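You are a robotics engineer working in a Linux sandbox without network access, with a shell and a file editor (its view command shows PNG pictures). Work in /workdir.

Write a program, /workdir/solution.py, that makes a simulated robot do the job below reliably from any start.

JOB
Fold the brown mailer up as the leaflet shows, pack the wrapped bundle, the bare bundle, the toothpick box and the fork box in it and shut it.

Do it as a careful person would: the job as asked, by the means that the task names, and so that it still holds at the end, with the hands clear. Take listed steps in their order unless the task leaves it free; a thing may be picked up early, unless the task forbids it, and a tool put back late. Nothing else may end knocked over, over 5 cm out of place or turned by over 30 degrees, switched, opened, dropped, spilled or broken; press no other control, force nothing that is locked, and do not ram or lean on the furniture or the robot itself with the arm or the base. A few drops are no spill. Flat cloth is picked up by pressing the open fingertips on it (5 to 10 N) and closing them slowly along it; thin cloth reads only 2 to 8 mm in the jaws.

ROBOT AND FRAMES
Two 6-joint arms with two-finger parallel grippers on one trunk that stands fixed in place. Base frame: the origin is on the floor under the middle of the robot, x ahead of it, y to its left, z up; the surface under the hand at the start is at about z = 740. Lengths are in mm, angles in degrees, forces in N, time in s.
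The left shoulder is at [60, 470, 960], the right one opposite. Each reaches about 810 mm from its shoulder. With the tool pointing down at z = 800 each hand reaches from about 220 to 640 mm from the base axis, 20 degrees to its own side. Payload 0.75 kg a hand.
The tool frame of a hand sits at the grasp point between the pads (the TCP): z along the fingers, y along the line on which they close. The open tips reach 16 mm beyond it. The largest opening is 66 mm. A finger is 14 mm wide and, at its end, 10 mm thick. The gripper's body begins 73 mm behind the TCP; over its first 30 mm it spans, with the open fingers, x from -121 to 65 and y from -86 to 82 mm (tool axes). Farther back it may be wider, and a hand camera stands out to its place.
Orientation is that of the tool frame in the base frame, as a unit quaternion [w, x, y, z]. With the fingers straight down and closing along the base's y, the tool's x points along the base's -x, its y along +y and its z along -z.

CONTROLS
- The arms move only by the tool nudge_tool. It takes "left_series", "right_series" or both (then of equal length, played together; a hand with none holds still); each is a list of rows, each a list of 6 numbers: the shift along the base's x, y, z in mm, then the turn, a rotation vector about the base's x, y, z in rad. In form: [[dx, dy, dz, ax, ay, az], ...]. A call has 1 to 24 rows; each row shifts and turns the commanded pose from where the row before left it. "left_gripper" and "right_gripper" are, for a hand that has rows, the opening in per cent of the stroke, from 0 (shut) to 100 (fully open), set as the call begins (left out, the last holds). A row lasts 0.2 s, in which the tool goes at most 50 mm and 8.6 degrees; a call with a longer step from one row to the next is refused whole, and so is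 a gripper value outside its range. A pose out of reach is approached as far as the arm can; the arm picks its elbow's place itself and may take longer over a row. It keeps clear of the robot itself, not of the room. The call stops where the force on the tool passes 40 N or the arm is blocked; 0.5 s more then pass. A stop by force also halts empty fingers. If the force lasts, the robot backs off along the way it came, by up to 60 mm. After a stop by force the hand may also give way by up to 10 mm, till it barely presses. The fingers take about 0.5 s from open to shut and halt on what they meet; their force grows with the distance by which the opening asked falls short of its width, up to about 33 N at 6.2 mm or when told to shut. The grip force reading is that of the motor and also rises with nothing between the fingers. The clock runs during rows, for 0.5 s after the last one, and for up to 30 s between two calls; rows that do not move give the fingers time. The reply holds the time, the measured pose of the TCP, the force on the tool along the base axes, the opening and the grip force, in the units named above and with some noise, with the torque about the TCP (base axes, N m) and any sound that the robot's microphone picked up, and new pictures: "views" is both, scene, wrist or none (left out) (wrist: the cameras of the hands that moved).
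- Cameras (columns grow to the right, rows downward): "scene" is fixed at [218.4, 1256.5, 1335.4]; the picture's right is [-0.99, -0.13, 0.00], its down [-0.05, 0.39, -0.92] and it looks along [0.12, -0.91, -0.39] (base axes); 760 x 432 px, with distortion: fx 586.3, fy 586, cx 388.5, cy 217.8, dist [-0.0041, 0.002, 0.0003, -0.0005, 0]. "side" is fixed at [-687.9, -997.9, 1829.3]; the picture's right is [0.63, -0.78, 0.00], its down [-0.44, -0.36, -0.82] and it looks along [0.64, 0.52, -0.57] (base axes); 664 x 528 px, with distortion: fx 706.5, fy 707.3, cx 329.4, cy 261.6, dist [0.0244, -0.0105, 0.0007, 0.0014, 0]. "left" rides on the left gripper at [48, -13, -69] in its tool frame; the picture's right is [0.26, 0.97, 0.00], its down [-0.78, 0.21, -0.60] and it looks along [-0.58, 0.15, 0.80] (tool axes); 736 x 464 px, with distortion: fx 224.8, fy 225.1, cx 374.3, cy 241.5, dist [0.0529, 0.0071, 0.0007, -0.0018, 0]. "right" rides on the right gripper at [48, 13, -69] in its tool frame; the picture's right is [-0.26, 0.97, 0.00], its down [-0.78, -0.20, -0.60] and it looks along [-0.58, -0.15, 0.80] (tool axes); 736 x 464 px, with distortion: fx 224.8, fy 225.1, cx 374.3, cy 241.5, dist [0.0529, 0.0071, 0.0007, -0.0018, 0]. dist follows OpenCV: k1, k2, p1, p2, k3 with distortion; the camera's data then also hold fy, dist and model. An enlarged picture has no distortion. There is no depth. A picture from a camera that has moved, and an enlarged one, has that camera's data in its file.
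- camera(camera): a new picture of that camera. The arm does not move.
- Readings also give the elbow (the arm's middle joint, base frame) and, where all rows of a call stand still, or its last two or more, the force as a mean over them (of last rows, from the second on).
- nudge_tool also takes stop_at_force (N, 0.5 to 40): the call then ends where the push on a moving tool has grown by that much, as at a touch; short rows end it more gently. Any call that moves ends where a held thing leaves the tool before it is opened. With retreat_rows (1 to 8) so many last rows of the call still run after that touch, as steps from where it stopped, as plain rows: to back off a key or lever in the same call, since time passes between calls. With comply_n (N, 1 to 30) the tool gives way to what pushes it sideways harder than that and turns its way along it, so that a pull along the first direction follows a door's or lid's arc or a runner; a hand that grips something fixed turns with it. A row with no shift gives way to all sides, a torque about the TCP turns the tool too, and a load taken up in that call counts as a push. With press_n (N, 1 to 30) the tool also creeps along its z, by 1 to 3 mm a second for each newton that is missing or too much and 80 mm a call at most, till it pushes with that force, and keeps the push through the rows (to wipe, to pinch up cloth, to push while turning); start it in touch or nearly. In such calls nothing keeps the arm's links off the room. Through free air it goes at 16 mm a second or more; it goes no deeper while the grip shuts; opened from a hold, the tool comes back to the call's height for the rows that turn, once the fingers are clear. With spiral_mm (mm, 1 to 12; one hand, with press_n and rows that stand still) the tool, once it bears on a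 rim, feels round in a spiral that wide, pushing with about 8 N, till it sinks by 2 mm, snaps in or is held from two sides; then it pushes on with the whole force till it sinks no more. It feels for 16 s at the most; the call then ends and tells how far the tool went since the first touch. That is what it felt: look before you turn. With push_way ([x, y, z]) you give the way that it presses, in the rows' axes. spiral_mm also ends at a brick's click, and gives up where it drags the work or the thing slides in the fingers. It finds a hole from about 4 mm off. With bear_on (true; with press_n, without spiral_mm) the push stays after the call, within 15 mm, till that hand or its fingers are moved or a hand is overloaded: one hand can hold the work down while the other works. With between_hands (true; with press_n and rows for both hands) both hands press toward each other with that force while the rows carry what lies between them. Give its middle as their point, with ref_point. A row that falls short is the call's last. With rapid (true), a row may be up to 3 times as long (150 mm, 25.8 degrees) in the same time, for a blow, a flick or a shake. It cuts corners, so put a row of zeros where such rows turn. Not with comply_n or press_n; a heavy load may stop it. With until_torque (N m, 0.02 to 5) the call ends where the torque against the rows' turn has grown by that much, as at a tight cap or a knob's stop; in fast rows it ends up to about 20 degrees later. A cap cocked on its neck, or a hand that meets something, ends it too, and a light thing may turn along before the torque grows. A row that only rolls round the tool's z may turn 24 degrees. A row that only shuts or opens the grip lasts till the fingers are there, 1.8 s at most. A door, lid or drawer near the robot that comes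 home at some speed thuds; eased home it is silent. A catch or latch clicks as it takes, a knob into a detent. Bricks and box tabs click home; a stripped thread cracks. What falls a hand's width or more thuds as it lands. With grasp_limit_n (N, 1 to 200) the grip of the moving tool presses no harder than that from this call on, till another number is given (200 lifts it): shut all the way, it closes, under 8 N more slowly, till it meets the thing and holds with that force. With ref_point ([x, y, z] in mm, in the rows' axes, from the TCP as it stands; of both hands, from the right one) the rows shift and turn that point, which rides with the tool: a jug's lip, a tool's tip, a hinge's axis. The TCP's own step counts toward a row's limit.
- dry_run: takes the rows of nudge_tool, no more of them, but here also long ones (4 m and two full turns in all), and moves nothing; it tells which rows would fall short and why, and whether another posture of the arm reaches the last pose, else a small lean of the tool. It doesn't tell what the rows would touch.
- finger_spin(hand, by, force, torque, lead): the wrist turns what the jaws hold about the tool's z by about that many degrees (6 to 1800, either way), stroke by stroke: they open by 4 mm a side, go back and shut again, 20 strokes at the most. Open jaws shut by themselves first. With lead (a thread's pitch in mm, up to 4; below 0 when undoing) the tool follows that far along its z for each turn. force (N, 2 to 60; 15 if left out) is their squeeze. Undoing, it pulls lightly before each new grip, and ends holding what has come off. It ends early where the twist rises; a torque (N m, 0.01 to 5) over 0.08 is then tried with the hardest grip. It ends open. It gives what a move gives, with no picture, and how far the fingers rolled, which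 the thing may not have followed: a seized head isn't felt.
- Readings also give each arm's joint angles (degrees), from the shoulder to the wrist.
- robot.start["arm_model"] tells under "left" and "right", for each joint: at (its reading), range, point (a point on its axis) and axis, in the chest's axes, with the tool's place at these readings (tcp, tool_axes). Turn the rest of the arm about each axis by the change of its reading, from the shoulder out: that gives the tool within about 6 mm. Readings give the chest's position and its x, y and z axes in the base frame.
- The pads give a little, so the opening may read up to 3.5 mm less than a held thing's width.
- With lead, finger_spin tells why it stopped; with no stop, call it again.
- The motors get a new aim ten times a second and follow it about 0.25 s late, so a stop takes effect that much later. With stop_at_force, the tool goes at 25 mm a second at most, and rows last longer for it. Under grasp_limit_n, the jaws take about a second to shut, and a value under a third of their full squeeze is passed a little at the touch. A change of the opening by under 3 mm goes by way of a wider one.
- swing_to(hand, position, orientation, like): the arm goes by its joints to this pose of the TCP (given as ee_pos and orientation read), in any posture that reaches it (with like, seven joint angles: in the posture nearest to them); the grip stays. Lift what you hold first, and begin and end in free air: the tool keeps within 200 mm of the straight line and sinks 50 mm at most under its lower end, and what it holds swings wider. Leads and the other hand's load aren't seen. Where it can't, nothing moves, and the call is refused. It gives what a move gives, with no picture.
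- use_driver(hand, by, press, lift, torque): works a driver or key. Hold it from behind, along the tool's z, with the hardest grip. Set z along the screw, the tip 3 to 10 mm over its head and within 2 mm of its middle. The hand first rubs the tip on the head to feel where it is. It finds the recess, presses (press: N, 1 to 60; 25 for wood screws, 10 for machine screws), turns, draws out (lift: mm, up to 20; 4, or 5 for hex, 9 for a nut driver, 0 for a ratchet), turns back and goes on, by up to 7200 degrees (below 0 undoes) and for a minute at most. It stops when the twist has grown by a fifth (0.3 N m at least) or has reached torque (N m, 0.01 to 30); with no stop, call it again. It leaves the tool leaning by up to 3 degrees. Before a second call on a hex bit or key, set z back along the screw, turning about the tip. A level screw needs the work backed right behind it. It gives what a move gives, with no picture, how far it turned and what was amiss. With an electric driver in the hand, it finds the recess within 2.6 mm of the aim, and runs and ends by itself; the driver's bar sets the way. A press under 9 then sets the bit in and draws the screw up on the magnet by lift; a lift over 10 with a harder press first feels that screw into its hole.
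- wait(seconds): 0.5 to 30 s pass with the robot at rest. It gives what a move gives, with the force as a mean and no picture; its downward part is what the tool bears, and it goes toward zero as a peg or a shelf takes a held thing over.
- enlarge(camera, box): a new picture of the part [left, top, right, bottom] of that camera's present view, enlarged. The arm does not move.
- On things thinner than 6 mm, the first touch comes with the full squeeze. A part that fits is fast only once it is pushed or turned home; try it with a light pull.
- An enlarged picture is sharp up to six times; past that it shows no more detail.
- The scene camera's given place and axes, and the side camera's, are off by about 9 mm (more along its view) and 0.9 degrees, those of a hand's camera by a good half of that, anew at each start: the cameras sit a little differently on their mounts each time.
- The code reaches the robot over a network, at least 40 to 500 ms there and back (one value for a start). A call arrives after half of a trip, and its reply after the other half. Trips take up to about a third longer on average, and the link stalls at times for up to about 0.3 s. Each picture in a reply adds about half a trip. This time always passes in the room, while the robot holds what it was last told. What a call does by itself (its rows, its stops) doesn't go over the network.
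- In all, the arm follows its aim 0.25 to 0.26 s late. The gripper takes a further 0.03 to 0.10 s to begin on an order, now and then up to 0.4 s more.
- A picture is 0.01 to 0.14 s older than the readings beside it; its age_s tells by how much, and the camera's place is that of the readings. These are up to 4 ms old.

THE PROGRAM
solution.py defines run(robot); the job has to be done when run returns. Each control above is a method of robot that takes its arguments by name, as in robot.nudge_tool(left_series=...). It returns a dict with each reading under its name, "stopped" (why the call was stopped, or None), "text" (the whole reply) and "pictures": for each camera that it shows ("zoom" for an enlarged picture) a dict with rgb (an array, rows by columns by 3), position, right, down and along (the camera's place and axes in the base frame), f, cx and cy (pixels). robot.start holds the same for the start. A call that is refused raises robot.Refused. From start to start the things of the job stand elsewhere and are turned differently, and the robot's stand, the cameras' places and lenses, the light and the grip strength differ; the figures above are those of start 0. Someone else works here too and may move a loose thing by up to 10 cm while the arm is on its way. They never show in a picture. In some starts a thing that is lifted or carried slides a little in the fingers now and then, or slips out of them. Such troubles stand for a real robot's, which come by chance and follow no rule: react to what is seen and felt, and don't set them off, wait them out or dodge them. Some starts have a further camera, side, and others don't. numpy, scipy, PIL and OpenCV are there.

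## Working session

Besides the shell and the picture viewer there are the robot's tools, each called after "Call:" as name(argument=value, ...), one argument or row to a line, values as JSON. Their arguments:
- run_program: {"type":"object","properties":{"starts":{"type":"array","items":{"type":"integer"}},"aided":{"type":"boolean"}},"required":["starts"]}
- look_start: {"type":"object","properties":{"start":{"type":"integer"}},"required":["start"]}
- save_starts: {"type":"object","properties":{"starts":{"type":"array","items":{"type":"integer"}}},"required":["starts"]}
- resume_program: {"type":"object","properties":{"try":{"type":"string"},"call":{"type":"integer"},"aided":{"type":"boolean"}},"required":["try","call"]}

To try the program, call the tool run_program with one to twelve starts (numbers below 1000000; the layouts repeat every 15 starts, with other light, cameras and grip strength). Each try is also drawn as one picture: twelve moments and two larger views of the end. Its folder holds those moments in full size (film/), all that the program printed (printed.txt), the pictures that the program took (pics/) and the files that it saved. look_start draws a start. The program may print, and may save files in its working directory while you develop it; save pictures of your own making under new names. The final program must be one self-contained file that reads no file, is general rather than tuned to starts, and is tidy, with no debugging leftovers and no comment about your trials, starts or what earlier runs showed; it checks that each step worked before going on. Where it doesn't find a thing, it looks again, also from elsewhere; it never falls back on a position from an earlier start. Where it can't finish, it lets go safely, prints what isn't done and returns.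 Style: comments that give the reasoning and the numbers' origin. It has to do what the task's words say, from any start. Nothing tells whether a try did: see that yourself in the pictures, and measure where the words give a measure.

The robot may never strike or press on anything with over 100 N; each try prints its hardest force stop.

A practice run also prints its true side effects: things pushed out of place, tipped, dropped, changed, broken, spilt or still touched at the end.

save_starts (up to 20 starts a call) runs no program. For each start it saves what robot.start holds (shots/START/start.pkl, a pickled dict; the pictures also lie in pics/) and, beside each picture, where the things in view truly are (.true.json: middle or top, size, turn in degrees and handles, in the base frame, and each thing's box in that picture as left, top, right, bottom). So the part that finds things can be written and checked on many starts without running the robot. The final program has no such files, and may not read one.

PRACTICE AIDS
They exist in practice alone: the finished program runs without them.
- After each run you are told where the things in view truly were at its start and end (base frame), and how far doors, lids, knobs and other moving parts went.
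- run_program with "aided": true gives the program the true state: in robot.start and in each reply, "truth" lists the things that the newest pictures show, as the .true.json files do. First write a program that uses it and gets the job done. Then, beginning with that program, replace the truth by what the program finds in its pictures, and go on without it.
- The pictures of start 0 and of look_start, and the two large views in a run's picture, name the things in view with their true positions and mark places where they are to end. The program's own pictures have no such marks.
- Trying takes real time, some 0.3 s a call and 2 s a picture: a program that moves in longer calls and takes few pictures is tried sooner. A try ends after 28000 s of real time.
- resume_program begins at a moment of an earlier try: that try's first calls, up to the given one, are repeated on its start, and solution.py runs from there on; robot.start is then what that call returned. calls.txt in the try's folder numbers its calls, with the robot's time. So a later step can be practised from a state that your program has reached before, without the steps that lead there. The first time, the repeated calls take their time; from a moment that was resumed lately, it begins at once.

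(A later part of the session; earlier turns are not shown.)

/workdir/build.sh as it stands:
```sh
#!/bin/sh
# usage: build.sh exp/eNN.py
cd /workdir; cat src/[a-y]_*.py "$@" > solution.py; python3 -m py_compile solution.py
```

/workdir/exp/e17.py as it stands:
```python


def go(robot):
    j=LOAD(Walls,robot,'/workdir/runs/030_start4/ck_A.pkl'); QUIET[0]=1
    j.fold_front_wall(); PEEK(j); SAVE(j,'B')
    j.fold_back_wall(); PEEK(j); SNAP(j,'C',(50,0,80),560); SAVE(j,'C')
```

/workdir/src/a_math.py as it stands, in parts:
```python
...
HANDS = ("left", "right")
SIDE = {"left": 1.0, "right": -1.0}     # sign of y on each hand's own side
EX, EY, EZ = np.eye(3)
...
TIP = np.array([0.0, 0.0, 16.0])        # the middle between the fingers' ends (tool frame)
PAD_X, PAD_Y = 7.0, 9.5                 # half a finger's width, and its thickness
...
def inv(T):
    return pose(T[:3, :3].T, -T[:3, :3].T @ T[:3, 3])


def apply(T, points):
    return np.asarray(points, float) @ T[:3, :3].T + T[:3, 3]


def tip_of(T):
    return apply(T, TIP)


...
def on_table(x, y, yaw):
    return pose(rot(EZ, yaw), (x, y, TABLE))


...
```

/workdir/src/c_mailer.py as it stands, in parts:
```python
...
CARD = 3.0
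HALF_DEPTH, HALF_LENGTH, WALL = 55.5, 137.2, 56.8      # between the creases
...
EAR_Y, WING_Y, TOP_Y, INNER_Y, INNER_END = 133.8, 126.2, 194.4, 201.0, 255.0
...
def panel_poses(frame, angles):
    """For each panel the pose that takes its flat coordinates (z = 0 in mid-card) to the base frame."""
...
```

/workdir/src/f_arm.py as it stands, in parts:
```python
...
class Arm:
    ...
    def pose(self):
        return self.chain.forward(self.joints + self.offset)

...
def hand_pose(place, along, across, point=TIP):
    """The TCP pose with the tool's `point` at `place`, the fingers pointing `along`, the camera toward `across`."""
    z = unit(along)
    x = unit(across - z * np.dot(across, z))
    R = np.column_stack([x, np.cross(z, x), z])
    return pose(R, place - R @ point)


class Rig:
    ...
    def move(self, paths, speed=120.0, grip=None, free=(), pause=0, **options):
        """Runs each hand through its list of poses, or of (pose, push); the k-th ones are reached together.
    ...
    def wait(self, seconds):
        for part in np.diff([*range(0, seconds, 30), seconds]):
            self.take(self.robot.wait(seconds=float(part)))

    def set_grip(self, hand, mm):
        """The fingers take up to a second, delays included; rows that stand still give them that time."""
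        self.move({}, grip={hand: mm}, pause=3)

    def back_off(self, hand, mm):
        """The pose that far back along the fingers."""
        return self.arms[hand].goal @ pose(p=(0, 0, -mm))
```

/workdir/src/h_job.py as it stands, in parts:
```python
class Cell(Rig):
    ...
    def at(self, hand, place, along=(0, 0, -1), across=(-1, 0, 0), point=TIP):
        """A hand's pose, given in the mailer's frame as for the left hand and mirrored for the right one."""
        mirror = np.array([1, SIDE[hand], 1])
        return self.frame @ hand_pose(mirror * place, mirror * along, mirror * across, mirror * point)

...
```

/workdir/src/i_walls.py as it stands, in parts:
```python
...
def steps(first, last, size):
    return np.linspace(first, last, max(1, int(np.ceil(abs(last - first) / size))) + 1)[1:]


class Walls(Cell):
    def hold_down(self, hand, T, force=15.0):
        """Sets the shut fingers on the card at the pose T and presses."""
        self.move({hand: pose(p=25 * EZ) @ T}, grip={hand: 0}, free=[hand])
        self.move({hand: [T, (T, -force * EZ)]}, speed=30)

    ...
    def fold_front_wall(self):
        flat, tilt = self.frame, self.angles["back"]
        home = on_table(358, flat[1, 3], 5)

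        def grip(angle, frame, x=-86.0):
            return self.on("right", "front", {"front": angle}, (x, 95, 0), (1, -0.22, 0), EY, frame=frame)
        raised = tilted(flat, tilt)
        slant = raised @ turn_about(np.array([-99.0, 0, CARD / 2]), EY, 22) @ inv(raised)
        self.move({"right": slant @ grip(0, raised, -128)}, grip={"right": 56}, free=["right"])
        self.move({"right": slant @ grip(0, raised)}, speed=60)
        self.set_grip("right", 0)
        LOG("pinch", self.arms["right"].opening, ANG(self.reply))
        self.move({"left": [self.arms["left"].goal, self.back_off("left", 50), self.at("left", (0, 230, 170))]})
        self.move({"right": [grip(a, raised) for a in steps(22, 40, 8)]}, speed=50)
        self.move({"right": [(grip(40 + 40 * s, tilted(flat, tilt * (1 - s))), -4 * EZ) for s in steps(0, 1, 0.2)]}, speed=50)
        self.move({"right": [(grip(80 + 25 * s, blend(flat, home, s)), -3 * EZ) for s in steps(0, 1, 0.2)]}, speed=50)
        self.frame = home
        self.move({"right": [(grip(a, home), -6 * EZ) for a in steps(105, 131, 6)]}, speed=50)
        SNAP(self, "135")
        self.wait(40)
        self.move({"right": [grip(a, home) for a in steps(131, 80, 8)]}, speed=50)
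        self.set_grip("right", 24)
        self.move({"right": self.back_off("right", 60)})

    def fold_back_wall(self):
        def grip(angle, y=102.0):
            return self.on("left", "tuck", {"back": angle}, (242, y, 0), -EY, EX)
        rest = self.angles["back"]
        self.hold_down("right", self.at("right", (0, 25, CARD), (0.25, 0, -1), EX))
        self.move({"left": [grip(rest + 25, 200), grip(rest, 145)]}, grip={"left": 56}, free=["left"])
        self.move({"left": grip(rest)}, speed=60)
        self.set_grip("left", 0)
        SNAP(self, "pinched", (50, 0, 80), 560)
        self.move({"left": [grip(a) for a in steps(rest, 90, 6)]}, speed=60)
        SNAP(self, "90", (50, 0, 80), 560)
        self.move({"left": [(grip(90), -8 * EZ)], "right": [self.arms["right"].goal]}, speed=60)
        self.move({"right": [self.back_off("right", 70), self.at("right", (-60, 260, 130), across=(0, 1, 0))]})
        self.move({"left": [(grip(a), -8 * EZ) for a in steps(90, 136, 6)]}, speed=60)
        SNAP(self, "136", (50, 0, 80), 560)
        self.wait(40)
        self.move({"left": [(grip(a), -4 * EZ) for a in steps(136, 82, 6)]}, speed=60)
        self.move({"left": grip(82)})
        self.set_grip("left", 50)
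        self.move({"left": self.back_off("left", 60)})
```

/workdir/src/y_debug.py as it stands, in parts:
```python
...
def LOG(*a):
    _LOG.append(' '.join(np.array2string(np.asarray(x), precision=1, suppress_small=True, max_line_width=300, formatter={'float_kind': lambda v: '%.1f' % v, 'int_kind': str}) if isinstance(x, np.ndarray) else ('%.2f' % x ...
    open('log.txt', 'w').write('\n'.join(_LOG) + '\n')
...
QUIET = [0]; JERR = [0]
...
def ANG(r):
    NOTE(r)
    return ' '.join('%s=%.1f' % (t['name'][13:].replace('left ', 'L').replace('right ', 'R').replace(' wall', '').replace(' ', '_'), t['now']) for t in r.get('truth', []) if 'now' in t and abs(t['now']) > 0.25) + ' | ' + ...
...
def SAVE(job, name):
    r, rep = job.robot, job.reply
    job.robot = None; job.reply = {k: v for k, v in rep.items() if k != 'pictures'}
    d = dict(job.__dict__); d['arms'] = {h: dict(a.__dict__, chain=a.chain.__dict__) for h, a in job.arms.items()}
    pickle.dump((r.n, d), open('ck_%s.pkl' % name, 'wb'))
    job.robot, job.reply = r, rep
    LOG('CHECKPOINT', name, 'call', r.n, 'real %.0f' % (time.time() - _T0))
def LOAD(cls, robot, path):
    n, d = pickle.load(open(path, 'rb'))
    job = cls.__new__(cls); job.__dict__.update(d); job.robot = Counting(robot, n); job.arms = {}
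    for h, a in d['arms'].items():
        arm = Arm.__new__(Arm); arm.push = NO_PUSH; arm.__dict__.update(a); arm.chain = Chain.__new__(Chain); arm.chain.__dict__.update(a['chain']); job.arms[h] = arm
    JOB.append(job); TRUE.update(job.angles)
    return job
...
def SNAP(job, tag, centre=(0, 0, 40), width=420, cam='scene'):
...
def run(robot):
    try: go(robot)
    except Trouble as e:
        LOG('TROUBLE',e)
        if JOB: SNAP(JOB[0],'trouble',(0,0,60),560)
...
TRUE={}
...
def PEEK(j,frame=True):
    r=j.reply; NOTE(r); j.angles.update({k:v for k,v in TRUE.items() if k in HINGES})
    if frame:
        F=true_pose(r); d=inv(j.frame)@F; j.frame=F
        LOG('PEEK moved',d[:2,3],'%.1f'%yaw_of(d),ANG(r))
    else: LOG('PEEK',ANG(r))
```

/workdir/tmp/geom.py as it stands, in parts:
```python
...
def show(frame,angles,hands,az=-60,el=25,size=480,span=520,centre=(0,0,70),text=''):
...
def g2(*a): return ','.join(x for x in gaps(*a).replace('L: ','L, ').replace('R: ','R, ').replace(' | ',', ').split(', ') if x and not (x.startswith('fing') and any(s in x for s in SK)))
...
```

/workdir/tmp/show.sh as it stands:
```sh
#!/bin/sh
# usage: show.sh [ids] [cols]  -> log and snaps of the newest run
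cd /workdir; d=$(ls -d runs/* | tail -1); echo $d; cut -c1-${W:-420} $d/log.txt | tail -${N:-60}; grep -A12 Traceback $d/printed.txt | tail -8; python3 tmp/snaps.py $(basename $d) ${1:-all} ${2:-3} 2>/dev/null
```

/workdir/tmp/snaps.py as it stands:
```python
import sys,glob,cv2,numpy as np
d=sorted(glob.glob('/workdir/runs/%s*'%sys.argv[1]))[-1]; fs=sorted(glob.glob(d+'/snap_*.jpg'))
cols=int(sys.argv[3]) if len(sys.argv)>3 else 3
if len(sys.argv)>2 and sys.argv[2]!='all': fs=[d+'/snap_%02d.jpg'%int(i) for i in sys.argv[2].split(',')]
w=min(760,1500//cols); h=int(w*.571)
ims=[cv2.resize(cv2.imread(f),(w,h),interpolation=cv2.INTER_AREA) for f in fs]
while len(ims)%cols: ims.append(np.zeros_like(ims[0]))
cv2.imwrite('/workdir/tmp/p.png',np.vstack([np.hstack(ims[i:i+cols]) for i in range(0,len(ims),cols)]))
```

Call:
resume_program(
  try="030_start4",
  call=27,
  aided=true,
)

```text
start 4: the program ran to its end; ended at 175 s after 18 calls; force stops 0; side effects: sample box front is still touched; sample box left front ear is still touched; picture: runs/032_start4/film.png
truly, at the start (base frame, mm): brown mailer middle [379.0, 57.0, 741.0], turned -99.0 degrees; wrapped bundle middle [453.0, 365.0, 750.0], turned -85.0 degrees; brown mailer inside top [383.0, 56.0, 743.0], turned -99.0 degrees; bare bundle middle [526.0, -305.0, 750.0], turned -96.0 degrees; toothpick box middle [355.0, 471.0, 750.0], turned -35.0 degrees; fork box middle [414.0, -402.0, 750.0], turned -6.0 degrees; brown mailer right wall top middle [347.0, -138.0, 741.0], turned to 0.0 degrees (shut 90.0, open 0.0); brown mailer right inner wall middle [342.0, -169.0, 741.0], turned to 0.0 degrees (shut 90.0, open 0.0); brown mailer right outer wall middle [352.0, -107.0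, 741.0], turned to 0.0 degrees (shut 90.0, open 0.0); brown mailer left front ear middle [323.0, 226.0, 741.0], turned to -0.0 degrees (shut 90.0, open 0.0); brown mailer left outer wall middle [406.0, 221.0, 741.0], turned to 0.0 degrees (shut 90.0, open 0.0); brown mailer right front ear middle [272.0, -86.0, 741.0], turned to -0.0 degrees (shut 90.0, open 0.0); brown mailer left wall top middle [411.0, 252.0, 741.0], turned to 0.0 degrees (shut 90.0, open 0.0); brown mailer left inner wall middle [416.0, 283.0, 741.0], turned to 0.0 degrees (shut 90.0, open 0.0); brown mailer right back ear middle [435.0, -113.0, 741.0], turned to 0.0 degrees (shut 90.0, open 0.0); brown mailer left back ear middle [486.0, 200.0, 741.0], turned to 0.0 degrees (shut 90.0, open 0.0)
truly, at the end (base frame, mm): brown mailer middle [316.0, 137.0, 741.0], turned -45.0 degrees; wrapped bundle middle [453.0, 365.0, 750.0], turned -85.0 degrees; bare bundle middle [526.0, -305.0, 750.0], turned -96.0 degrees; toothpick box middle [355.0, 471.0, 750.0], turned -35.0 degrees; fork box middle [414.0, -402.0, 750.0], turned -6.0 degrees; brown mailer right front ear middle [384.0, -18.0, 768.0], turned to -0.0 degrees (shut 90.0, open 0.0); brown mailer right outer wall middle [432.0, 19.0, 742.0], turned to 0.1 degrees (shut 90.0, open 0.0); brown mailer tuck flap middle [473.0, 293.0, 834.0], turned to 0.0 degrees (shut 90.0, open 0.0); brown mailer front wall middle [272.0, 94.0, 769.0], turned to 79.2 degrees (shut 90.0, open 0.0); brown mailer right wall top middle [455.0, -4.0, 742.0], turned to -0.0 degrees (shut 90.0, open 0.0); brown mailer lid middle [424.0, 244.0, 796.0], turned to -0.5 degrees (shut 90.0, open 0.0); brown mailer right inner wall middle [477.0, -26.0, 742.0],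 turned to -0.0 degrees (shut 90.0, open 0.0); brown mailer right back ear middle [483.0, 80.0, 755.0], turned to 0.4 degrees (shut 90.0, open 0.0); brown mailer left lid wing middle [321.0, 349.0, 796.0], turned to 0.2 degrees (shut 90.0, open 0.0); brown mailer back wall middle [373.0, 194.0, 756.0], turned to 29.4 degrees (shut 90.0, open 0.0); brown mailer right lid wing middle [528.0, 140.0, 796.0], turned to 0.4 degrees (shut 90.0, open 0.0)
truly, parts that move: brown mailer right wall top turns from 90 (shut) to 0 (open) degrees: 0 at the start, 0 to 0 on the way, -0 at the end; brown mailer right inner wall turns from 90 (shut) to 0 (open) degrees: 0 at the start, 0 to 0 on the way, -0 at the end; brown mailer right outer wall turns from 90 (shut) to 0 (open) degrees: 0 at the start, 0 to 0.9 on the way, 0.1 at the end; brown mailer left front ear turns from 90 (shut) to 0 (open) degrees: -0 at the start, -0 to -0 on the way, -0 at the end; brown mailer left outer wall turns from 90 (shut) to 0 (open) degrees: 0 at the start, 0 to 1 on the way, 0.9 at the end; brown mailer right front ear turns from 90 (shut) to 0 (open) degrees: -0 at the start, -0 to -0 on the way, -0 at the end; brown mailer left wall top turns from 90 (shut) to 0 (open) degrees: 0 at the start, 0 to 0 on the way, -0 at the end; brown mailer left inner wall turns from 90 (shut) to 0 (open) degrees: 0 at the start, 0 to 0 on the way, -0 at the end
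```

```bash
/workdir/tmp/show.sh
```

```text
runs/032_start4
pinch 2.80 back=26.0 lid=1.0 front=26.0 Router=0.8 Llid_wing=0.3 Louter=1.0 | 387,54,766/-9/26
SNAP 1 135 Router=0.3 front=130.4 Rback_ear=0.4 back=31.5 Llid_wing=0.3 Rlid_wing=0.4 | 357,56,741/5/0 L [-1.7 2.5 -1.0] op0.2 R [1.0 -1.4 0.6] op2.5
PEEK moved [-23.4 -10.2] -6.8 Router=0.4 front=74.7 Rback_ear=0.4 back=31.1 | 336,46,771/-2/31
CHECKPOINT B call 42 real 113
  #44 t=174.3 R [20.5 -28.8 33.7] err [20.5 -3.8 30.7] F [5 -12 20] op 14.4 L [75.1 243.9 174.4] err [-1.4 2.3 4.4] F [1 -2 0] front=79.2 lid=-0.5 Rback_ear=0.4 back=29.4 | 316,137,741/45/0 right hand out of reach, approached as far as the arm can: row 4 (row 4: the arm would meet the robot's body; short by 5.0 mm and 0.0 degrees)
TROUBLE the right arm fell short
SNAP 2 trouble front=79.2 lid=-0.5 Rback_ear=0.4 back=29.4 | 316,137,741/45/0 L [-1.4 2.3 4.4] op0.2 R [0.0 0.0 0.0] op14.4
```

View /workdir/tmp/p.png

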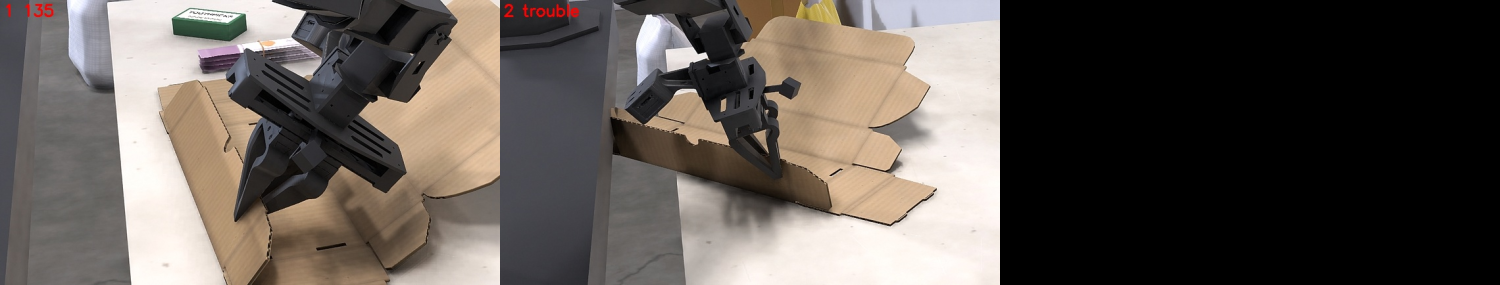

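```bash
cd /workdir; python3 - <<'E'
s=open('/workdir/src/i_walls.py').read()
s=s.replace('''        self.set_grip("right", 24)
        self.move({"right": self.back_off("right", 60)})
''','')
s=s.replace('''        self.hold_down("right", self.at("right", (0, 25, CARD), (0.25, 0, -1), EX))
''','')
s=s.replace('''        SNAP(self, "pinched", (50, 0, 80), 560)
''','''        self.set_grip("right", 24)
        self.move({"right": self.back_off("right", 55)})
        self.move({"right": self.at("right", (0, 40, 85), (0.25, 0, -1), EX)}, grip={"right": 0})
        self.hold_down("right", self.at("right", (0, 25, CARD), (0.25, 0, -1), EX))
        SNAP(self, "pinched", (50, 0, 80), 560)
''')
s=s.replace('''        SNAP(self, "135")\n''','')
open('/workdir/src/i_walls.py','w').write(s)
E
./build.sh exp/e17.py
```

```text
(no output)
```

Call:
resume_program(
  try="030_start4",
  call=27,
  aided=true,
)

```text
start 4: the program ran to its end; ended at 211 s after 30 calls; force stops 0; side effects: sample box flap is still touched; picture: runs/033_start4/film.png
truly, at the start (base frame, mm): brown mailer middle [379.0, 57.0, 741.0], turned -99.0 degrees; wrapped bundle middle [453.0, 365.0, 750.0], turned -85.0 degrees; brown mailer inside top [383.0, 56.0, 743.0], turned -99.0 degrees; bare bundle middle [526.0, -305.0, 750.0], turned -96.0 degrees; toothpick box middle [355.0, 471.0, 750.0], turned -35.0 degrees; fork box middle [414.0, -402.0, 750.0], turned -6.0 degrees; brown mailer right wall top middle [347.0, -138.0, 741.0], turned to 0.0 degrees (shut 90.0, open 0.0); brown mailer right inner wall middle [342.0, -169.0, 741.0], turned to 0.0 degrees (shut 90.0, open 0.0); brown mailer right outer wall middle [352.0, -107.0, 741.0], turned to 0.0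 degrees (shut 90.0, open 0.0); brown mailer left front ear middle [323.0, 226.0, 741.0], turned to -0.0 degrees (shut 90.0, open 0.0); brown mailer left outer wall middle [406.0, 221.0, 741.0], turned to 0.0 degrees (shut 90.0, open 0.0); brown mailer right front ear middle [272.0, -86.0, 741.0], turned to -0.0 degrees (shut 90.0, open 0.0); brown mailer left wall top middle [411.0, 252.0, 741.0], turned to 0.0 degrees (shut 90.0, open 0.0); brown mailer left inner wall middle [416.0, 283.0, 741.0], turned to 0.0 degrees (shut 90.0, open 0.0); brown mailer right back ear middle [435.0, -113.0, 741.0], turned to 0.0 degrees (shut 90.0, open 0.0); brown mailer left back ear middle [486.0, 200.0, 741.0], turned to 0.0 degrees (shut 90.0, open 0.0)
truly, at the end (base frame, mm): brown mailer middle [355.0, 57.0, 741.0], turned -86.0 degrees; wrapped bundle middle [453.0, 365.0, 750.0], turned -85.0 degrees; bare bundle middle [526.0, -305.0, 750.0], turned -96.0 degrees; toothpick box middle [355.0, 471.0, 750.0], turned -35.0 degrees; fork box middle [414.0, -402.0, 750.0], turned -6.0 degrees; brown mailer left lid wing middle [322.0, 202.0, 820.0], turned to 0.2 degrees (shut 90.0, open 0.0); brown mailer left front ear middle [284.0, 211.0, 768.0], turned to -0.0 degrees (shut 90.0, open 0.0); brown mailer tuck flap middle [275.0, 52.0, 873.0], turned to -3.2 degrees (shut 90.0, open 0.0); brown mailer lid middle [333.0, 56.0, 820.0], turned to 6.9 degrees (shut 90.0, open 0.0); brown mailer right lid wing middle [341.0, -91.0, 820.0], turned to 0.5 degrees (shut 90.0, open 0.0); brown mailer front wall middle [294.0, 53.0, 769.0], turned to 77.5 degrees (shut 90.0, open 0.0); brown mailer right inner wall middle [370.0, -171.0, 742.0], turned to -0.0 degrees (shut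 90.0, open 0.0); brown mailer right front ear middle [304.0, -105.0, 768.0], turned to -0.0 degrees (shut 90.0, open 0.0); brown mailer left outer wall middle [344.0, 223.0, 742.0], turned to 0.2 degrees (shut 90.0, open 0.0); brown mailer left back ear middle [382.0, 218.0, 762.0], turned to 0.0 degrees (shut 90.0, open 0.0); brown mailer right wall top middle [368.0, -140.0, 742.0], turned to -0.0 degrees (shut 90.0, open 0.0)
truly, parts that move: brown mailer right wall top turns from 90 (shut) to 0 (open) degrees: 0 at the start, 0 to 0 on the way, -0 at the end; brown mailer right inner wall turns from 90 (shut) to 0 (open) degrees: 0 at the start, 0 to 0 on the way, -0 at the end; brown mailer right outer wall turns from 90 (shut) to 0 (open) degrees: 0 at the start, 0 to 0.9 on the way, 0.5 at the end; brown mailer left front ear turns from 90 (shut) to 0 (open) degrees: -0 at the start, -0 to -0 on the way, -0 at the end; brown mailer left outer wall turns from 90 (shut) to 0 (open) degrees: 0 at the start, 0 to 1 on the way, 0.2 at the end; brown mailer right front ear turns from 90 (shut) to 0 (open) degrees: -0 at the start, -0 to -0 on the way, -0 at the end; brown mailer left wall top turns from 90 (shut) to 0 (open) degrees: 0 at the start, 0 to 0 on the way, -0 at the end; brown mailer left inner wall turns from 90 (shut) to 0 (open) degrees: 0 at the start, 0 to 0 on the way, -0 at the end
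```

```bash
/workdir/tmp/show.sh all 2
```

```text
runs/033_start4
pinch 2.80 back=25.8 lid=1.0 front=26.7 Router=0.7 Llid_wing=0.3 Louter=0.9 | 387,54,766/-9/26
PEEK moved [-1.0 -0.9] -0.1 front=79.9 Router=0.5 Rback_ear=0.6 back=31.4 | 357,57,743/5/0
CHECKPOINT B call 39 real 116
SNAP 1 pinched front=77.8 back=32.1 tuck_flap=-0.4 Router=0.5 Rback_ear=0.6 | 357,57,741/5/0 L [2.5 -1.1 -1.5] op1.6 R [0.5 0.2 3.1] op0.0
SNAP 2 90 front=77.8 back=86.8 lid=6.5 tuck_flap=-1.7 Router=0.5 Rback_ear=0.6 Rlid_wing=0.5 | 357,58,741/5/0 L [1.7 -1.5 -1.7] op1.6 R [0.3 0.6 3.1] op0.0
  #56 t=210.9 L [-74.0 100.6 130.3] err [6.2 -1.4 0.9] F [3 0 7] op 1.6 R [-61.2 -261.6 127.7] err [-1.2 -1.6 -2.3] F [5 7 -4] tuck_flap=-3.2 lid=6.9 Rlid_wing=0.5 front=77.5 | 355,57,741/4/0 left hand out of reach, approached as far as the arm can: row 4 (row 4: the arm would meet the robot's body; short by 4.0 mm and 1.0 degrees)
TROUBLE the left arm fell short
SNAP 3 trouble tuck_flap=-3.2 lid=6.9 Rlid_wing=0.5 front=77.5 | 355,57,741/4/0 L [0.0 0.0 0.0] op1.6 R [-1.2 -1.6 -2.3] op0.0
```

View /workdir/tmp/p.png

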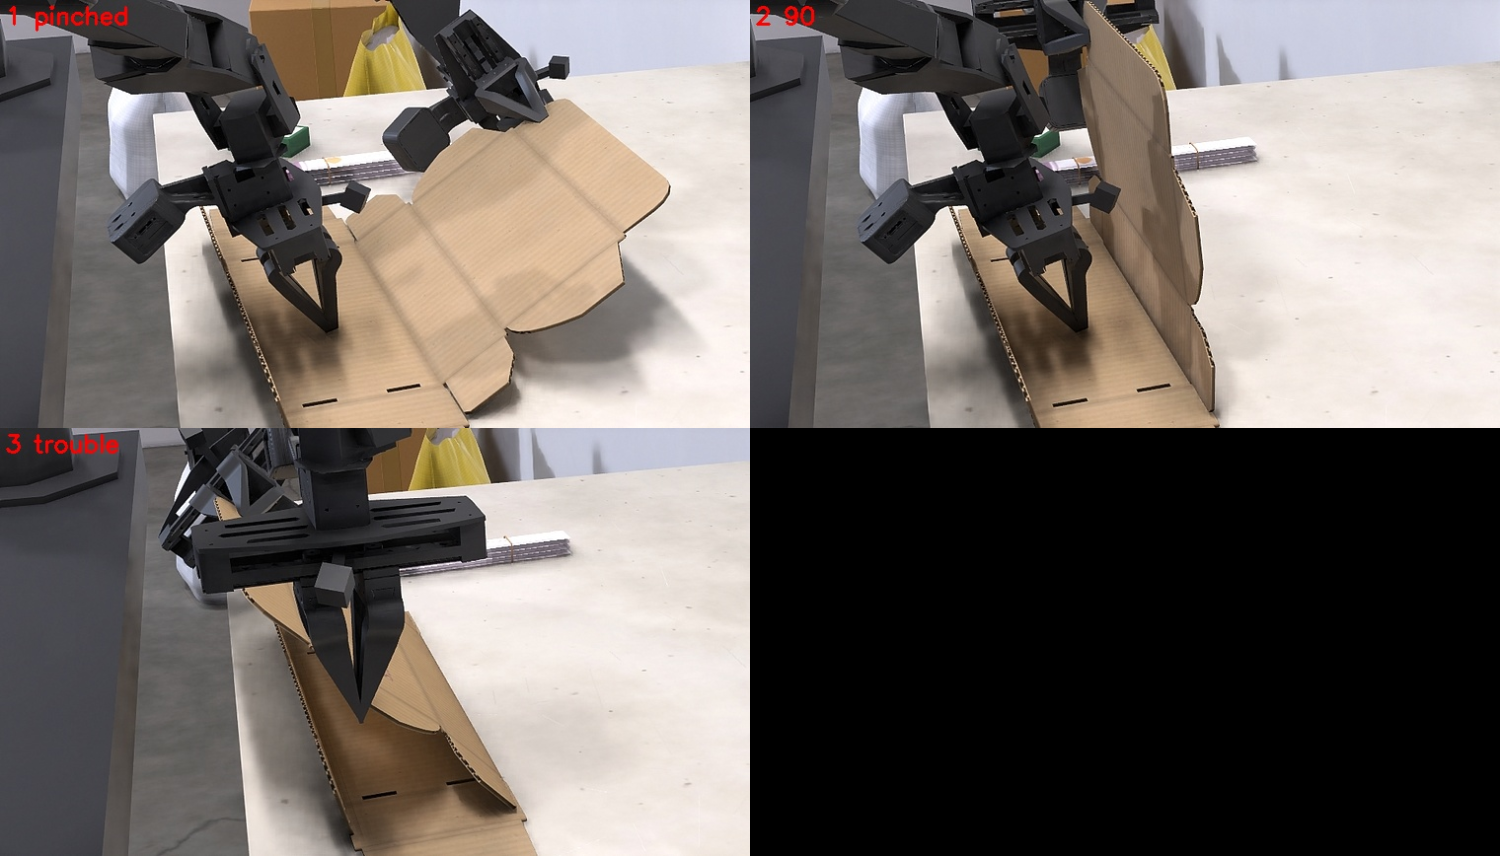

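```bash
cd /workdir; python3 - <<'E'
s=open('/workdir/src/i_walls.py').read()
s=s.replace("on_table(358, flat[1, 3], 5)","on_table(361, flat[1, 3], 4)")
s=s.replace("steps(90, 136, 6)","steps(90, 133, 6)").replace("steps(136, 82, 6)","steps(133, 80, 6)").replace("grip(82)","grip(80)")
s=s.replace('''        SNAP(self, "pinched", (50, 0, 80), 560)\n''','').replace('''        SNAP(self, "90", (50, 0, 80), 560)\n''','').replace('''        SNAP(self, "136", (50, 0, 80), 560)\n''','''        LOG(ANG(self.reply))\n''')
open('/workdir/src/i_walls.py','w').write(s)
E
./build.sh exp/e17.py
cat > tmp/t22.py <<'E'
exec(open('/workdir/tmp/geom.py').read())
SK=[]
F=on_table(360,20,4); W={'front':77,'back':76}
def ear_finger(F,W,hand,wall,e,along,across,r=36,h=22):
    # finger tip just outside the ear's outer face
    P=panel_poses(F,{**W,hand+' '+wall+' ear':e}); s=-1 if wall=='front' else 1
    p=apply(P[hand+' '+wall+' ear'],(s*(55.5+h),SIDE[hand]*(EAR_Y+r),-10.5)); m=np.array([1,SIDE[hand],1])
    return hand_pose(p,F[:3,:3]@(m*along),F[:3,:3]@(m*across))
for wall,along,across in (('front',(0,-0.15,-1),(-1,0,0)),('front',(0,-0.3,-1),(0,-1,0)),('back',(0,-0.6,-1),(0,-1,0)),('back',(0.3,-0.6,-1),(0,-1,0)),('back',(0.3,-0.6,-1),(1,0,0)),('back',(0.2,-1,-1),(1,0,0)),('back',(0.2,-1,-1),(0,0,1))):
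    print(wall,along,across)
    for e in (0,30,60,90,115,135):
        A={**W,'left '+wall+' ear':e}; T=ear_finger(F,W,'left',wall,e,along,across)
        print('   ',e,np.round(apply(inv(F),tip_of(T))),g2(F,A,{'left':(T,0)},10))
E
python3 tmp/t22.py
```

```text
front (0, -0.15, -1) (-1, 0, 0)
    0 [-71. 170.  21.] L,fing+/left front ear 0,fing-/left front ear 0
    30 [-52. 170.  25.] L,fing+/left front ear 0,fing-/left front ear 0
    60 [-35. 161.  29.] L,fing-/left front ear 0
    90 [-25. 144.  31.] L,fing-/left front ear 1,d405/left wing 5
    115 [-24. 128.  31.] L,fing-/left front ear 0,d405/lid 1
    135 [-28. 116.  30.] L,fing-/left front ear 0,d405/lid 4
front (0, -0.3, -1) (0, -1, 0)
    0 [-71. 170.  21.] L,fing-/left front ear 0
    30 [-52. 170.  25.] L,fing-/left front ear 0
    60 [-35. 161.  29.] L,fing-/left front ear 0
    90 [-25. 144.  31.] L
    115 [-24. 128.  31.] L
    135 [-28. 116.  30.] L
back (0, -0.6, -1) (0, -1, 0)
    0 [ 71. 170.  20.] L,fing+/left back ear 0,cube/left wing 0
    30 [ 52. 170.  25.] L,fing+/left back ear 0,cube/left wing 5
    60 [ 36. 161.  29.] L
    90 [ 26. 144.  32.] L,rail/left wing 0
    115 [ 25. 128.  32.] L,rail/left wing 0
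    135 [ 29. 116.  31.] L,rail/left wing 0
back (0.3, -0.6, -1) (0, -1, 0)
    0 [ 71. 170.  20.] L,fing+/left back ear 0,fing-/left back ear 0
    30 [ 52. 170.  25.] L,fing+/left back ear 0,fing-/left back ear 0
    60 [ 36. 161.  29.] L,fing+/left back ear 0
    90 [ 26. 144.  32.] L,LIMIT 46 q=[ 38  24 126 100  12  30],rail/left wing 7
    115 [ 25. 128.  32.] L,LIMIT 45 q=[ 40  25 124  97  11  36],rail/left wing 4
    135 [ 29. 116.  31.] L,LIMIT 44 q=[ 41  26 121  91  10  43],rail/left wing 0
back (0.3, -0.6, -1) (1, 0, 0)
    0 [ 71. 170.  20.] L,fing+/left back ear 0,fing-/left back ear 0
    30 [ 52. 170.  25.] L,fing+/left back ear 0
    60 [ 36. 161.  29.] L,fing+/left back ear 1
    90 [ 26. 144.  32.] L,LIMIT 46 q=[ 38  24 126 100  12 129]
    115 [ 25. 128.  32.] L,LIMIT 40 q=[ 40  25 124  97  11 135]
    135 [ 29. 116.  31.] L,LIMIT 33 q=[ 41  26 121  91  10 142],cube/left wing 9
back (0.2, -1, -1) (1, 0, 0)
    0 [ 71. 170.  20.] L,fing+/left back ear 0,fing-/left back ear 0,rail/left wing 10,rail/table 23
    30 [ 52. 170.  25.] L,fing+/left back ear 0,rail/table 27
    60 [ 36. 161.  29.] L
    90 [ 26. 144.  32.] L
    115 [ 25. 128.  32.] L
    135 [ 29. 116.  31.] L,cube/left wing 9
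back (0.2, -1, -1) (0, 0, 1)
    0 [ 71. 170.  20.] L,fing+/left back ear 0,d405/table 21
    30 [ 52. 170.  25.] L,fing+/left back ear 0,d405/table 26
    60 [ 36. 161.  29.] L,d405/table 30
    90 [ 26. 144.  32.] L
    115 [ 25. 128.  32.] L
    135 [ 29. 116.  31.] L,rail/left wing 2
```

Call:
resume_program(
  try="030_start4",
  call=27,
  aided=true,
)

```text
start 4: the program ran to its end; ended at 263 s after 34 calls; force stops 0; side effects: none; picture: runs/034_start4/film.png
truly, at the start (base frame, mm): brown mailer middle [379.0, 57.0, 741.0], turned -99.0 degrees; wrapped bundle middle [453.0, 365.0, 750.0], turned -85.0 degrees; brown mailer inside top [383.0, 56.0, 743.0], turned -99.0 degrees; bare bundle middle [526.0, -305.0, 750.0], turned -96.0 degrees; toothpick box middle [355.0, 471.0, 750.0], turned -35.0 degrees; fork box middle [414.0, -402.0, 750.0], turned -6.0 degrees; brown mailer right wall top middle [347.0, -138.0, 741.0], turned to 0.0 degrees (shut 90.0, open 0.0); brown mailer right inner wall middle [342.0, -169.0, 741.0], turned to 0.0 degrees (shut 90.0, open 0.0); brown mailer right outer wall middle [352.0, -107.0, 741.0], turned to 0.0 degrees (shut 90.0, open 0.0); brown mailer left front ear middle [323.0, 226.0, 741.0], turned to -0.0 degrees (shut 90.0, open 0.0); brown mailer left outer wall middle [406.0, 221.0, 741.0], turned to 0.0 degrees (shut 90.0, open 0.0); brown mailer right front ear middle [272.0, -86.0, 741.0], turned to -0.0 degrees (shut 90.0, open 0.0); brown mailer left wall top middle [411.0, 252.0, 741.0], turned to 0.0 degrees (shut 90.0, open 0.0); brown mailer left inner wall middle [416.0, 283.0, 741.0], turned to 0.0 degrees (shut 90.0, open 0.0); brown mailer right back ear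 middle [435.0, -113.0, 741.0], turned to 0.0 degrees (shut 90.0, open 0.0); brown mailer left back ear middle [486.0, 200.0, 741.0], turned to 0.0 degrees (shut 90.0, open 0.0)
truly, at the end (base frame, mm): brown mailer middle [362.0, 57.0, 741.0], turned -86.0 degrees; wrapped bundle middle [453.0, 365.0, 750.0], turned -85.0 degrees; brown mailer inside top [366.0, 57.0, 743.0], turned -86.0 degrees; bare bundle middle [526.0, -305.0, 750.0], turned -96.0 degrees; toothpick box middle [355.0, 471.0, 750.0], turned -35.0 degrees; fork box middle [414.0, -402.0, 750.0], turned -6.0 degrees; brown mailer left lid wing middle [431.0, 209.0, 851.0], turned to 0.2 degrees (shut 90.0, open 0.0); brown mailer right front ear middle [311.0, -105.0, 768.0], turned to -0.0 degrees (shut 90.0, open 0.0); brown mailer left back ear middle [413.0, 219.0, 768.0], turned to -0.0 degrees (shut 90.0, open 0.0); brown mailer right inner wall middle [376.0, -172.0, 742.0], turned to 0.0 degrees (shut 90.0, open 0.0); brown mailer right wall top middle [374.0, -140.0, 742.0], turned to 0.0 degrees (shut 90.0, open 0.0); brown mailer tuck flap middle [457.0, 63.0, 927.0], turned to -1.4 degrees (shut 90.0, open 0.0); brown mailer right outer wall middle [372.0, -109.0, 741.0], turned to -0.0 degrees (shut 90.0, open 0.0); brown mailer right lid wing middle [450.0, -84.0, 851.0], turned to 0.4 degrees (shut 90.0, open 0.0); brown mailer lid middle [441.0, 62.0, 850.0], turned to 1.3 degrees (shut 90.0, open 0.0); brown mailer left outer wall middle [351.0, 223.0, 742.0], turned to 0.7 degrees (shut 90.0, open 0.0)
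truly, parts that move: brown mailer right wall top turns from 90 (shut) to 0 (open) degrees: 0 at the start, 0 to 0 on the way, 0 at the end; brown mailer right inner wall turns from 90 (shut) to 0 (open) degrees: 0 at the start, 0 to 0 on the way, 0 at the end; brown mailer right outer wall turns from 90 (shut) to 0 (open) degrees: 0 at the start, 0 to 1 on the way, -0 at the end; brown mailer left front ear turns from 90 (shut) to 0 (open) degrees: -0 at the start, -0 to -0 on the way, -0 at the end; brown mailer left outer wall turns from 90 (shut) to 0 (open) degrees: 0 at the start, 0 to 1 on the way, 0.7 at the end; brown mailer right front ear turns from 90 (shut) to 0 (open) degrees: -0 at the start, -0 to -0 on the way, -0 at the end; brown mailer left wall top turns from 90 (shut) to 0 (open) degrees: 0 at the start, 0 to 0 on the way, -0 at the end; brown mailer left inner wall turns from 90 (shut) to 0 (open) degrees: 0 at the start, 0 to 0 on the way, -0 at the end
```

```bash
/workdir/tmp/show.sh all 2
```

```text
runs/034_start4
pinch 2.80 back=25.9 lid=1.0 front=26.1 Router=0.7 Llid_wing=0.3 Louter=0.8 | 387,54,766/-9/26
PEEK moved [-1.6 -0.4] -0.1 front=79.7 Router=0.6 Rback_ear=0.4 back=31.5 | 359,58,743/4/1
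CHECKPOINT B call 39 real 101
tuck_flap=-3.4 Rlid_wing=0.4 lid=7.5 front=77.6 | 359,57,741/3/0
PEEK moved [2.2 -0.9] -0.3 tuck_flap=-1.4 Rlid_wing=0.4 lid=1.3 Louter=0.7 | 362,57,741/4/0
SNAP 1 C tuck_flap=-1.4 Rlid_wing=0.4 lid=1.3 Louter=0.7 | 362,57,741/4/0 L [2.2 -1.8 0.3] op49.8 R [-2.1 -2.4 3.2] op0.1
CHECKPOINT C call 61 real 221
```

```bash
cd /workdir
cat > src/j_sides.py <<'E'


def other(hand):
    return HANDS[1 - HANDS.index(hand)]


class Sides(Walls):
    def hold_floor(self, hand, y=20.0):
        T = self.at(hand, (0, y, CARD), (0.2, -0.15, -1), EX)
        self.move({hand: pose(p=90 * EZ) @ T}, grip={hand: 0})
        self.hold_down(hand, T, 18.0)

    def ear_finger(self, hand, wall, angle, gap=0.0):
        """The shut fingers' end against the outer face of an ear that stands at this angle."""
        along, across = ((0, -0.4, -1), -EY) if wall == "front" else ((0.15, -0.9, -1), EX)
        R = self.at(hand, (0, 0, 0), along, across)[:3, :3]
        ear = panel_poses(self.frame, {**self.angles, f"{hand} {wall} ear": angle})[f"{hand} {wall} ear"]
        stout = np.abs(ear[:3, 2] @ R[:, :2]) @ (PAD_X, PAD_Y)
        x = (HALF_DEPTH + 26) * (-1 if wall == "front" else 1)
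        return pose(R, apply(ear, (x, SIDE[hand] * (EAR_Y + 36), -CARD / 2 - stout - gap)) - R @ TIP)

    def fold_ear(self, hand, wall):
        first = self.ear_finger(hand, wall, self.angles[f"{hand} {wall} ear"], 12)
        self.move({hand: first @ pose(p=(0, 0, -70))}, grip={hand: 0}, free=[hand])
        self.move({hand: first}, speed=80)
        self.move({hand: [self.ear_finger(hand, wall, a) for a in steps(0, 134, 12)]}, speed=50)
        LOG(hand, wall, ANG(self.reply))
        self.wait(10)
        self.move({hand: [self.ear_finger(hand, wall, a) for a in steps(134, 62, 12)]}, speed=50)
        self.move({hand: self.back_off(hand, 70)})
        LOG(hand, wall, ANG(self.reply))
E
cat > exp/e18.py <<'E'


def go(robot):
    j=LOAD(Sides,robot,'/workdir/runs/034_start4/ck_C.pkl'); QUIET[0]=1
    j.angles['back']=TRUE['back']=77
    j.move({'left':[j.back_off('left',40),j.at('left',(-40,260,150),across=(0,-1,0))]})
    j.hold_floor('left')
    j.fold_ear('right','front'); j.fold_ear('right','back'); SNAP(j,'Rears'); PEEK(j)
    j.move({'left':[j.arms['left'].goal,j.back_off('left',90),j.at('left',(-40,220,130),across=(0,-1,0))]})
    j.hold_floor('right')
    j.fold_ear('left','front'); j.fold_ear('left','back'); SNAP(j,'Lears'); PEEK(j); SAVE(j,'D')
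E
./build.sh exp/e18.py
```

```text
(no output)
```

Call:
resume_program(
  try="034_start4",
  call=61,
  aided=true,
)

```text
start 4: the program ran to its end; ended at 348 s after 24 calls; force stops 0; side effects: none; picture: runs/035_start4/film.png
truly, at the start (base frame, mm): brown mailer middle [379.0, 57.0, 741.0], turned -99.0 degrees; wrapped bundle middle [453.0, 365.0, 750.0], turned -85.0 degrees; brown mailer inside top [383.0, 56.0, 743.0], turned -99.0 degrees; bare bundle middle [526.0, -305.0, 750.0], turned -96.0 degrees; toothpick box middle [355.0, 471.0, 750.0], turned -35.0 degrees; fork box middle [414.0, -402.0, 750.0], turned -6.0 degrees; brown mailer right wall top middle [347.0, -138.0, 741.0], turned to 0.0 degrees (shut 90.0, open 0.0); brown mailer right inner wall middle [342.0, -169.0, 741.0], turned to 0.0 degrees (shut 90.0, open 0.0); brown mailer right outer wall middle [352.0, -107.0, 741.0], turned to 0.0 degrees (shut 90.0, open 0.0); brown mailer left front ear middle [323.0, 226.0, 741.0], turned to -0.0 degrees (shut 90.0, open 0.0); brown mailer left outer wall middle [406.0, 221.0, 741.0], turned to 0.0 degrees (shut 90.0, open 0.0); brown mailer right front ear middle [272.0, -86.0, 741.0], turned to -0.0 degrees (shut 90.0, open 0.0); brown mailer left wall top middle [411.0, 252.0, 741.0], turned to 0.0 degrees (shut 90.0, open 0.0); brown mailer left inner wall middle [416.0, 283.0, 741.0], turned to 0.0 degrees (shut 90.0, open 0.0); brown mailer right back ear middle [435.0, -113.0, 741.0], turned to 0.0 degrees (shut 90.0, open 0.0); brown mailer left back ear middle [486.0, 200.0, 741.0], turned to 0.0 degrees (shut 90.0, open 0.0)
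truly, at the end (base frame, mm): brown mailer middle [360.0, 57.0, 741.0], turned -86.0 degrees; wrapped bundle middle [453.0, 365.0, 750.0], turned -85.0 degrees; bare bundle middle [526.0, -305.0, 750.0], turned -96.0 degrees; toothpick box middle [355.0, 471.0, 750.0], turned -35.0 degrees; fork box middle [414.0, -402.0, 750.0], turned -6.0 degrees; brown mailer right back ear middle [409.0, -78.0, 774.0], turned to 78.6 degrees (shut 90.0, open 0.0); brown mailer right lid wing middle [455.0, -84.0, 849.0], turned to 0.3 degrees (shut 90.0, open 0.0); brown mailer right front ear middle [329.0, -83.0, 774.0], turned to 79.7 degrees (shut 90.0, open 0.0); brown mailer right outer wall middle [371.0, -108.0, 742.0], turned to 0.0 degrees (shut 90.0, open 0.0); brown mailer right wall top middle [373.0, -140.0, 742.0], turned to -0.0 degrees (shut 90.0, open 0.0); brown mailer right inner wall middle [375.0, -171.0, 742.0], turned to -0.0 degrees (shut 90.0, open 0.0); brown mailer left front ear middle [287.0, 211.0, 768.0], turned to -0.0 degrees (shut 90.0, open 0.0); brown mailer left inner wall middle [346.0, 286.0, 742.0], turned to -0.0 degrees (shut 90.0, open 0.0); brown mailer left wall top middle [348.0, 255.0, 742.0], turned to -0.0 degrees (shut 90.0, open 0.0); brown mailer left lid wing middle [436.0, 209.0, 849.0], turned to 0.2 degrees (shut 90.0, open 0.0); brown mailer left outer wall middle [350.0, 223.0, 742.0], turned to 0.6 degrees (shut 90.0, open 0.0)
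truly, parts that move: brown mailer right wall top turns from 90 (shut) to 0 (open) degrees: 0 at the start, 0 to 0 on the way, -0 at the end; brown mailer right inner wall turns from 90 (shut) to 0 (open) degrees: 0 at the start, 0 to 0 on the way, -0 at the end; brown mailer right outer wall turns from 90 (shut) to 0 (open) degrees: 0 at the start, 0 to 0.9 on the way, 0 at the end; brown mailer left front ear turns from 90 (shut) to 0 (open) degrees: -0 at the start, -0 to -0 on the way, -0 at the end; brown mailer left outer wall turns from 90 (shut) to 0 (open) degrees: 0 at the start, 0 to 1 on the way, 0.6 at the end; brown mailer right front ear turns from 90 (shut) to 0 (open) degrees: -0 at the start, -0 to 134.6 on the way, 79.7 at the end; brown mailer left wall top turns from 90 (shut) to 0 (open) degrees: 0 at the start, 0 to 0 on the way, -0 at the end; brown mailer left inner wall turns from 90 (shut) to 0 (open) degrees: 0 at the start, 0 to 0 on the way, -0 at the end
```

```bash
/workdir/tmp/show.sh all 2
```

```text
runs/035_start4
right front Rfront_ear=133.5 front=77.9 back=76.0 lid=1.2 Rlid_wing=0.3 Louter=0.7 | 361,56,741/4/0
right front front=73.6 back=76.0 Rfront_ear=79.7 lid=1.2 Rlid_wing=0.3 Louter=0.7 | 361,57,741/4/0
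right back Rback_ear=130.9 front=73.6 Rfront_ear=79.7 back=79.6 Rlid_wing=0.3 lid=1.2 Louter=0.7 | 361,57,741/4/0
right back front=73.6 back=74.1 Rlid_wing=0.3 Rback_ear=78.6 Rfront_ear=79.7 lid=1.2 Louter=0.7 | 361,57,741/4/0
SNAP 1 Rears front=73.6 back=74.1 Rlid_wing=0.3 Rback_ear=78.6 Rfront_ear=79.7 lid=1.2 Louter=0.7 | 361,57,741/4/0 L [-1.1 -0.5 1.2] op0.0 R [-0.4 1.4 -0.4] op0.1
PEEK moved [-0.9 -0.1] 0.1 front=73.6 back=74.1 Rlid_wing=0.3 Rback_ear=78.6 Rfront_ear=79.7 lid=1.2 Louter=0.7 | 361,57,741/4/0
  #84 t=347.3 R [20.0 -151.3 87.6] err [20.0 -131.3 -5.4] F [-1 -10 4] L [-41.0 220.7 129.8] err [-1.0 0.7 -0.2] F [7 -6 -4] Rback_ear=78.6 Rlid_wing=0.3 Rfront_ear=79.7 | 360,57,741/4/0 right hand out of reach, approached as far as the arm can: row 6 (row 6: joint 4 at its end (1 is at the shoulder); short by 11.0 mm and 4.0 degrees)
TROUBLE the right arm fell short
SNAP 2 trouble Rback_ear=78.6 Rlid_wing=0.3 Rfront_ear=79.7 Louter=0.6 | 360,57,741/4/0 L [-1.0 0.7 -0.2] op0.0 R [0.0 0.0 0.0] op0.1
```

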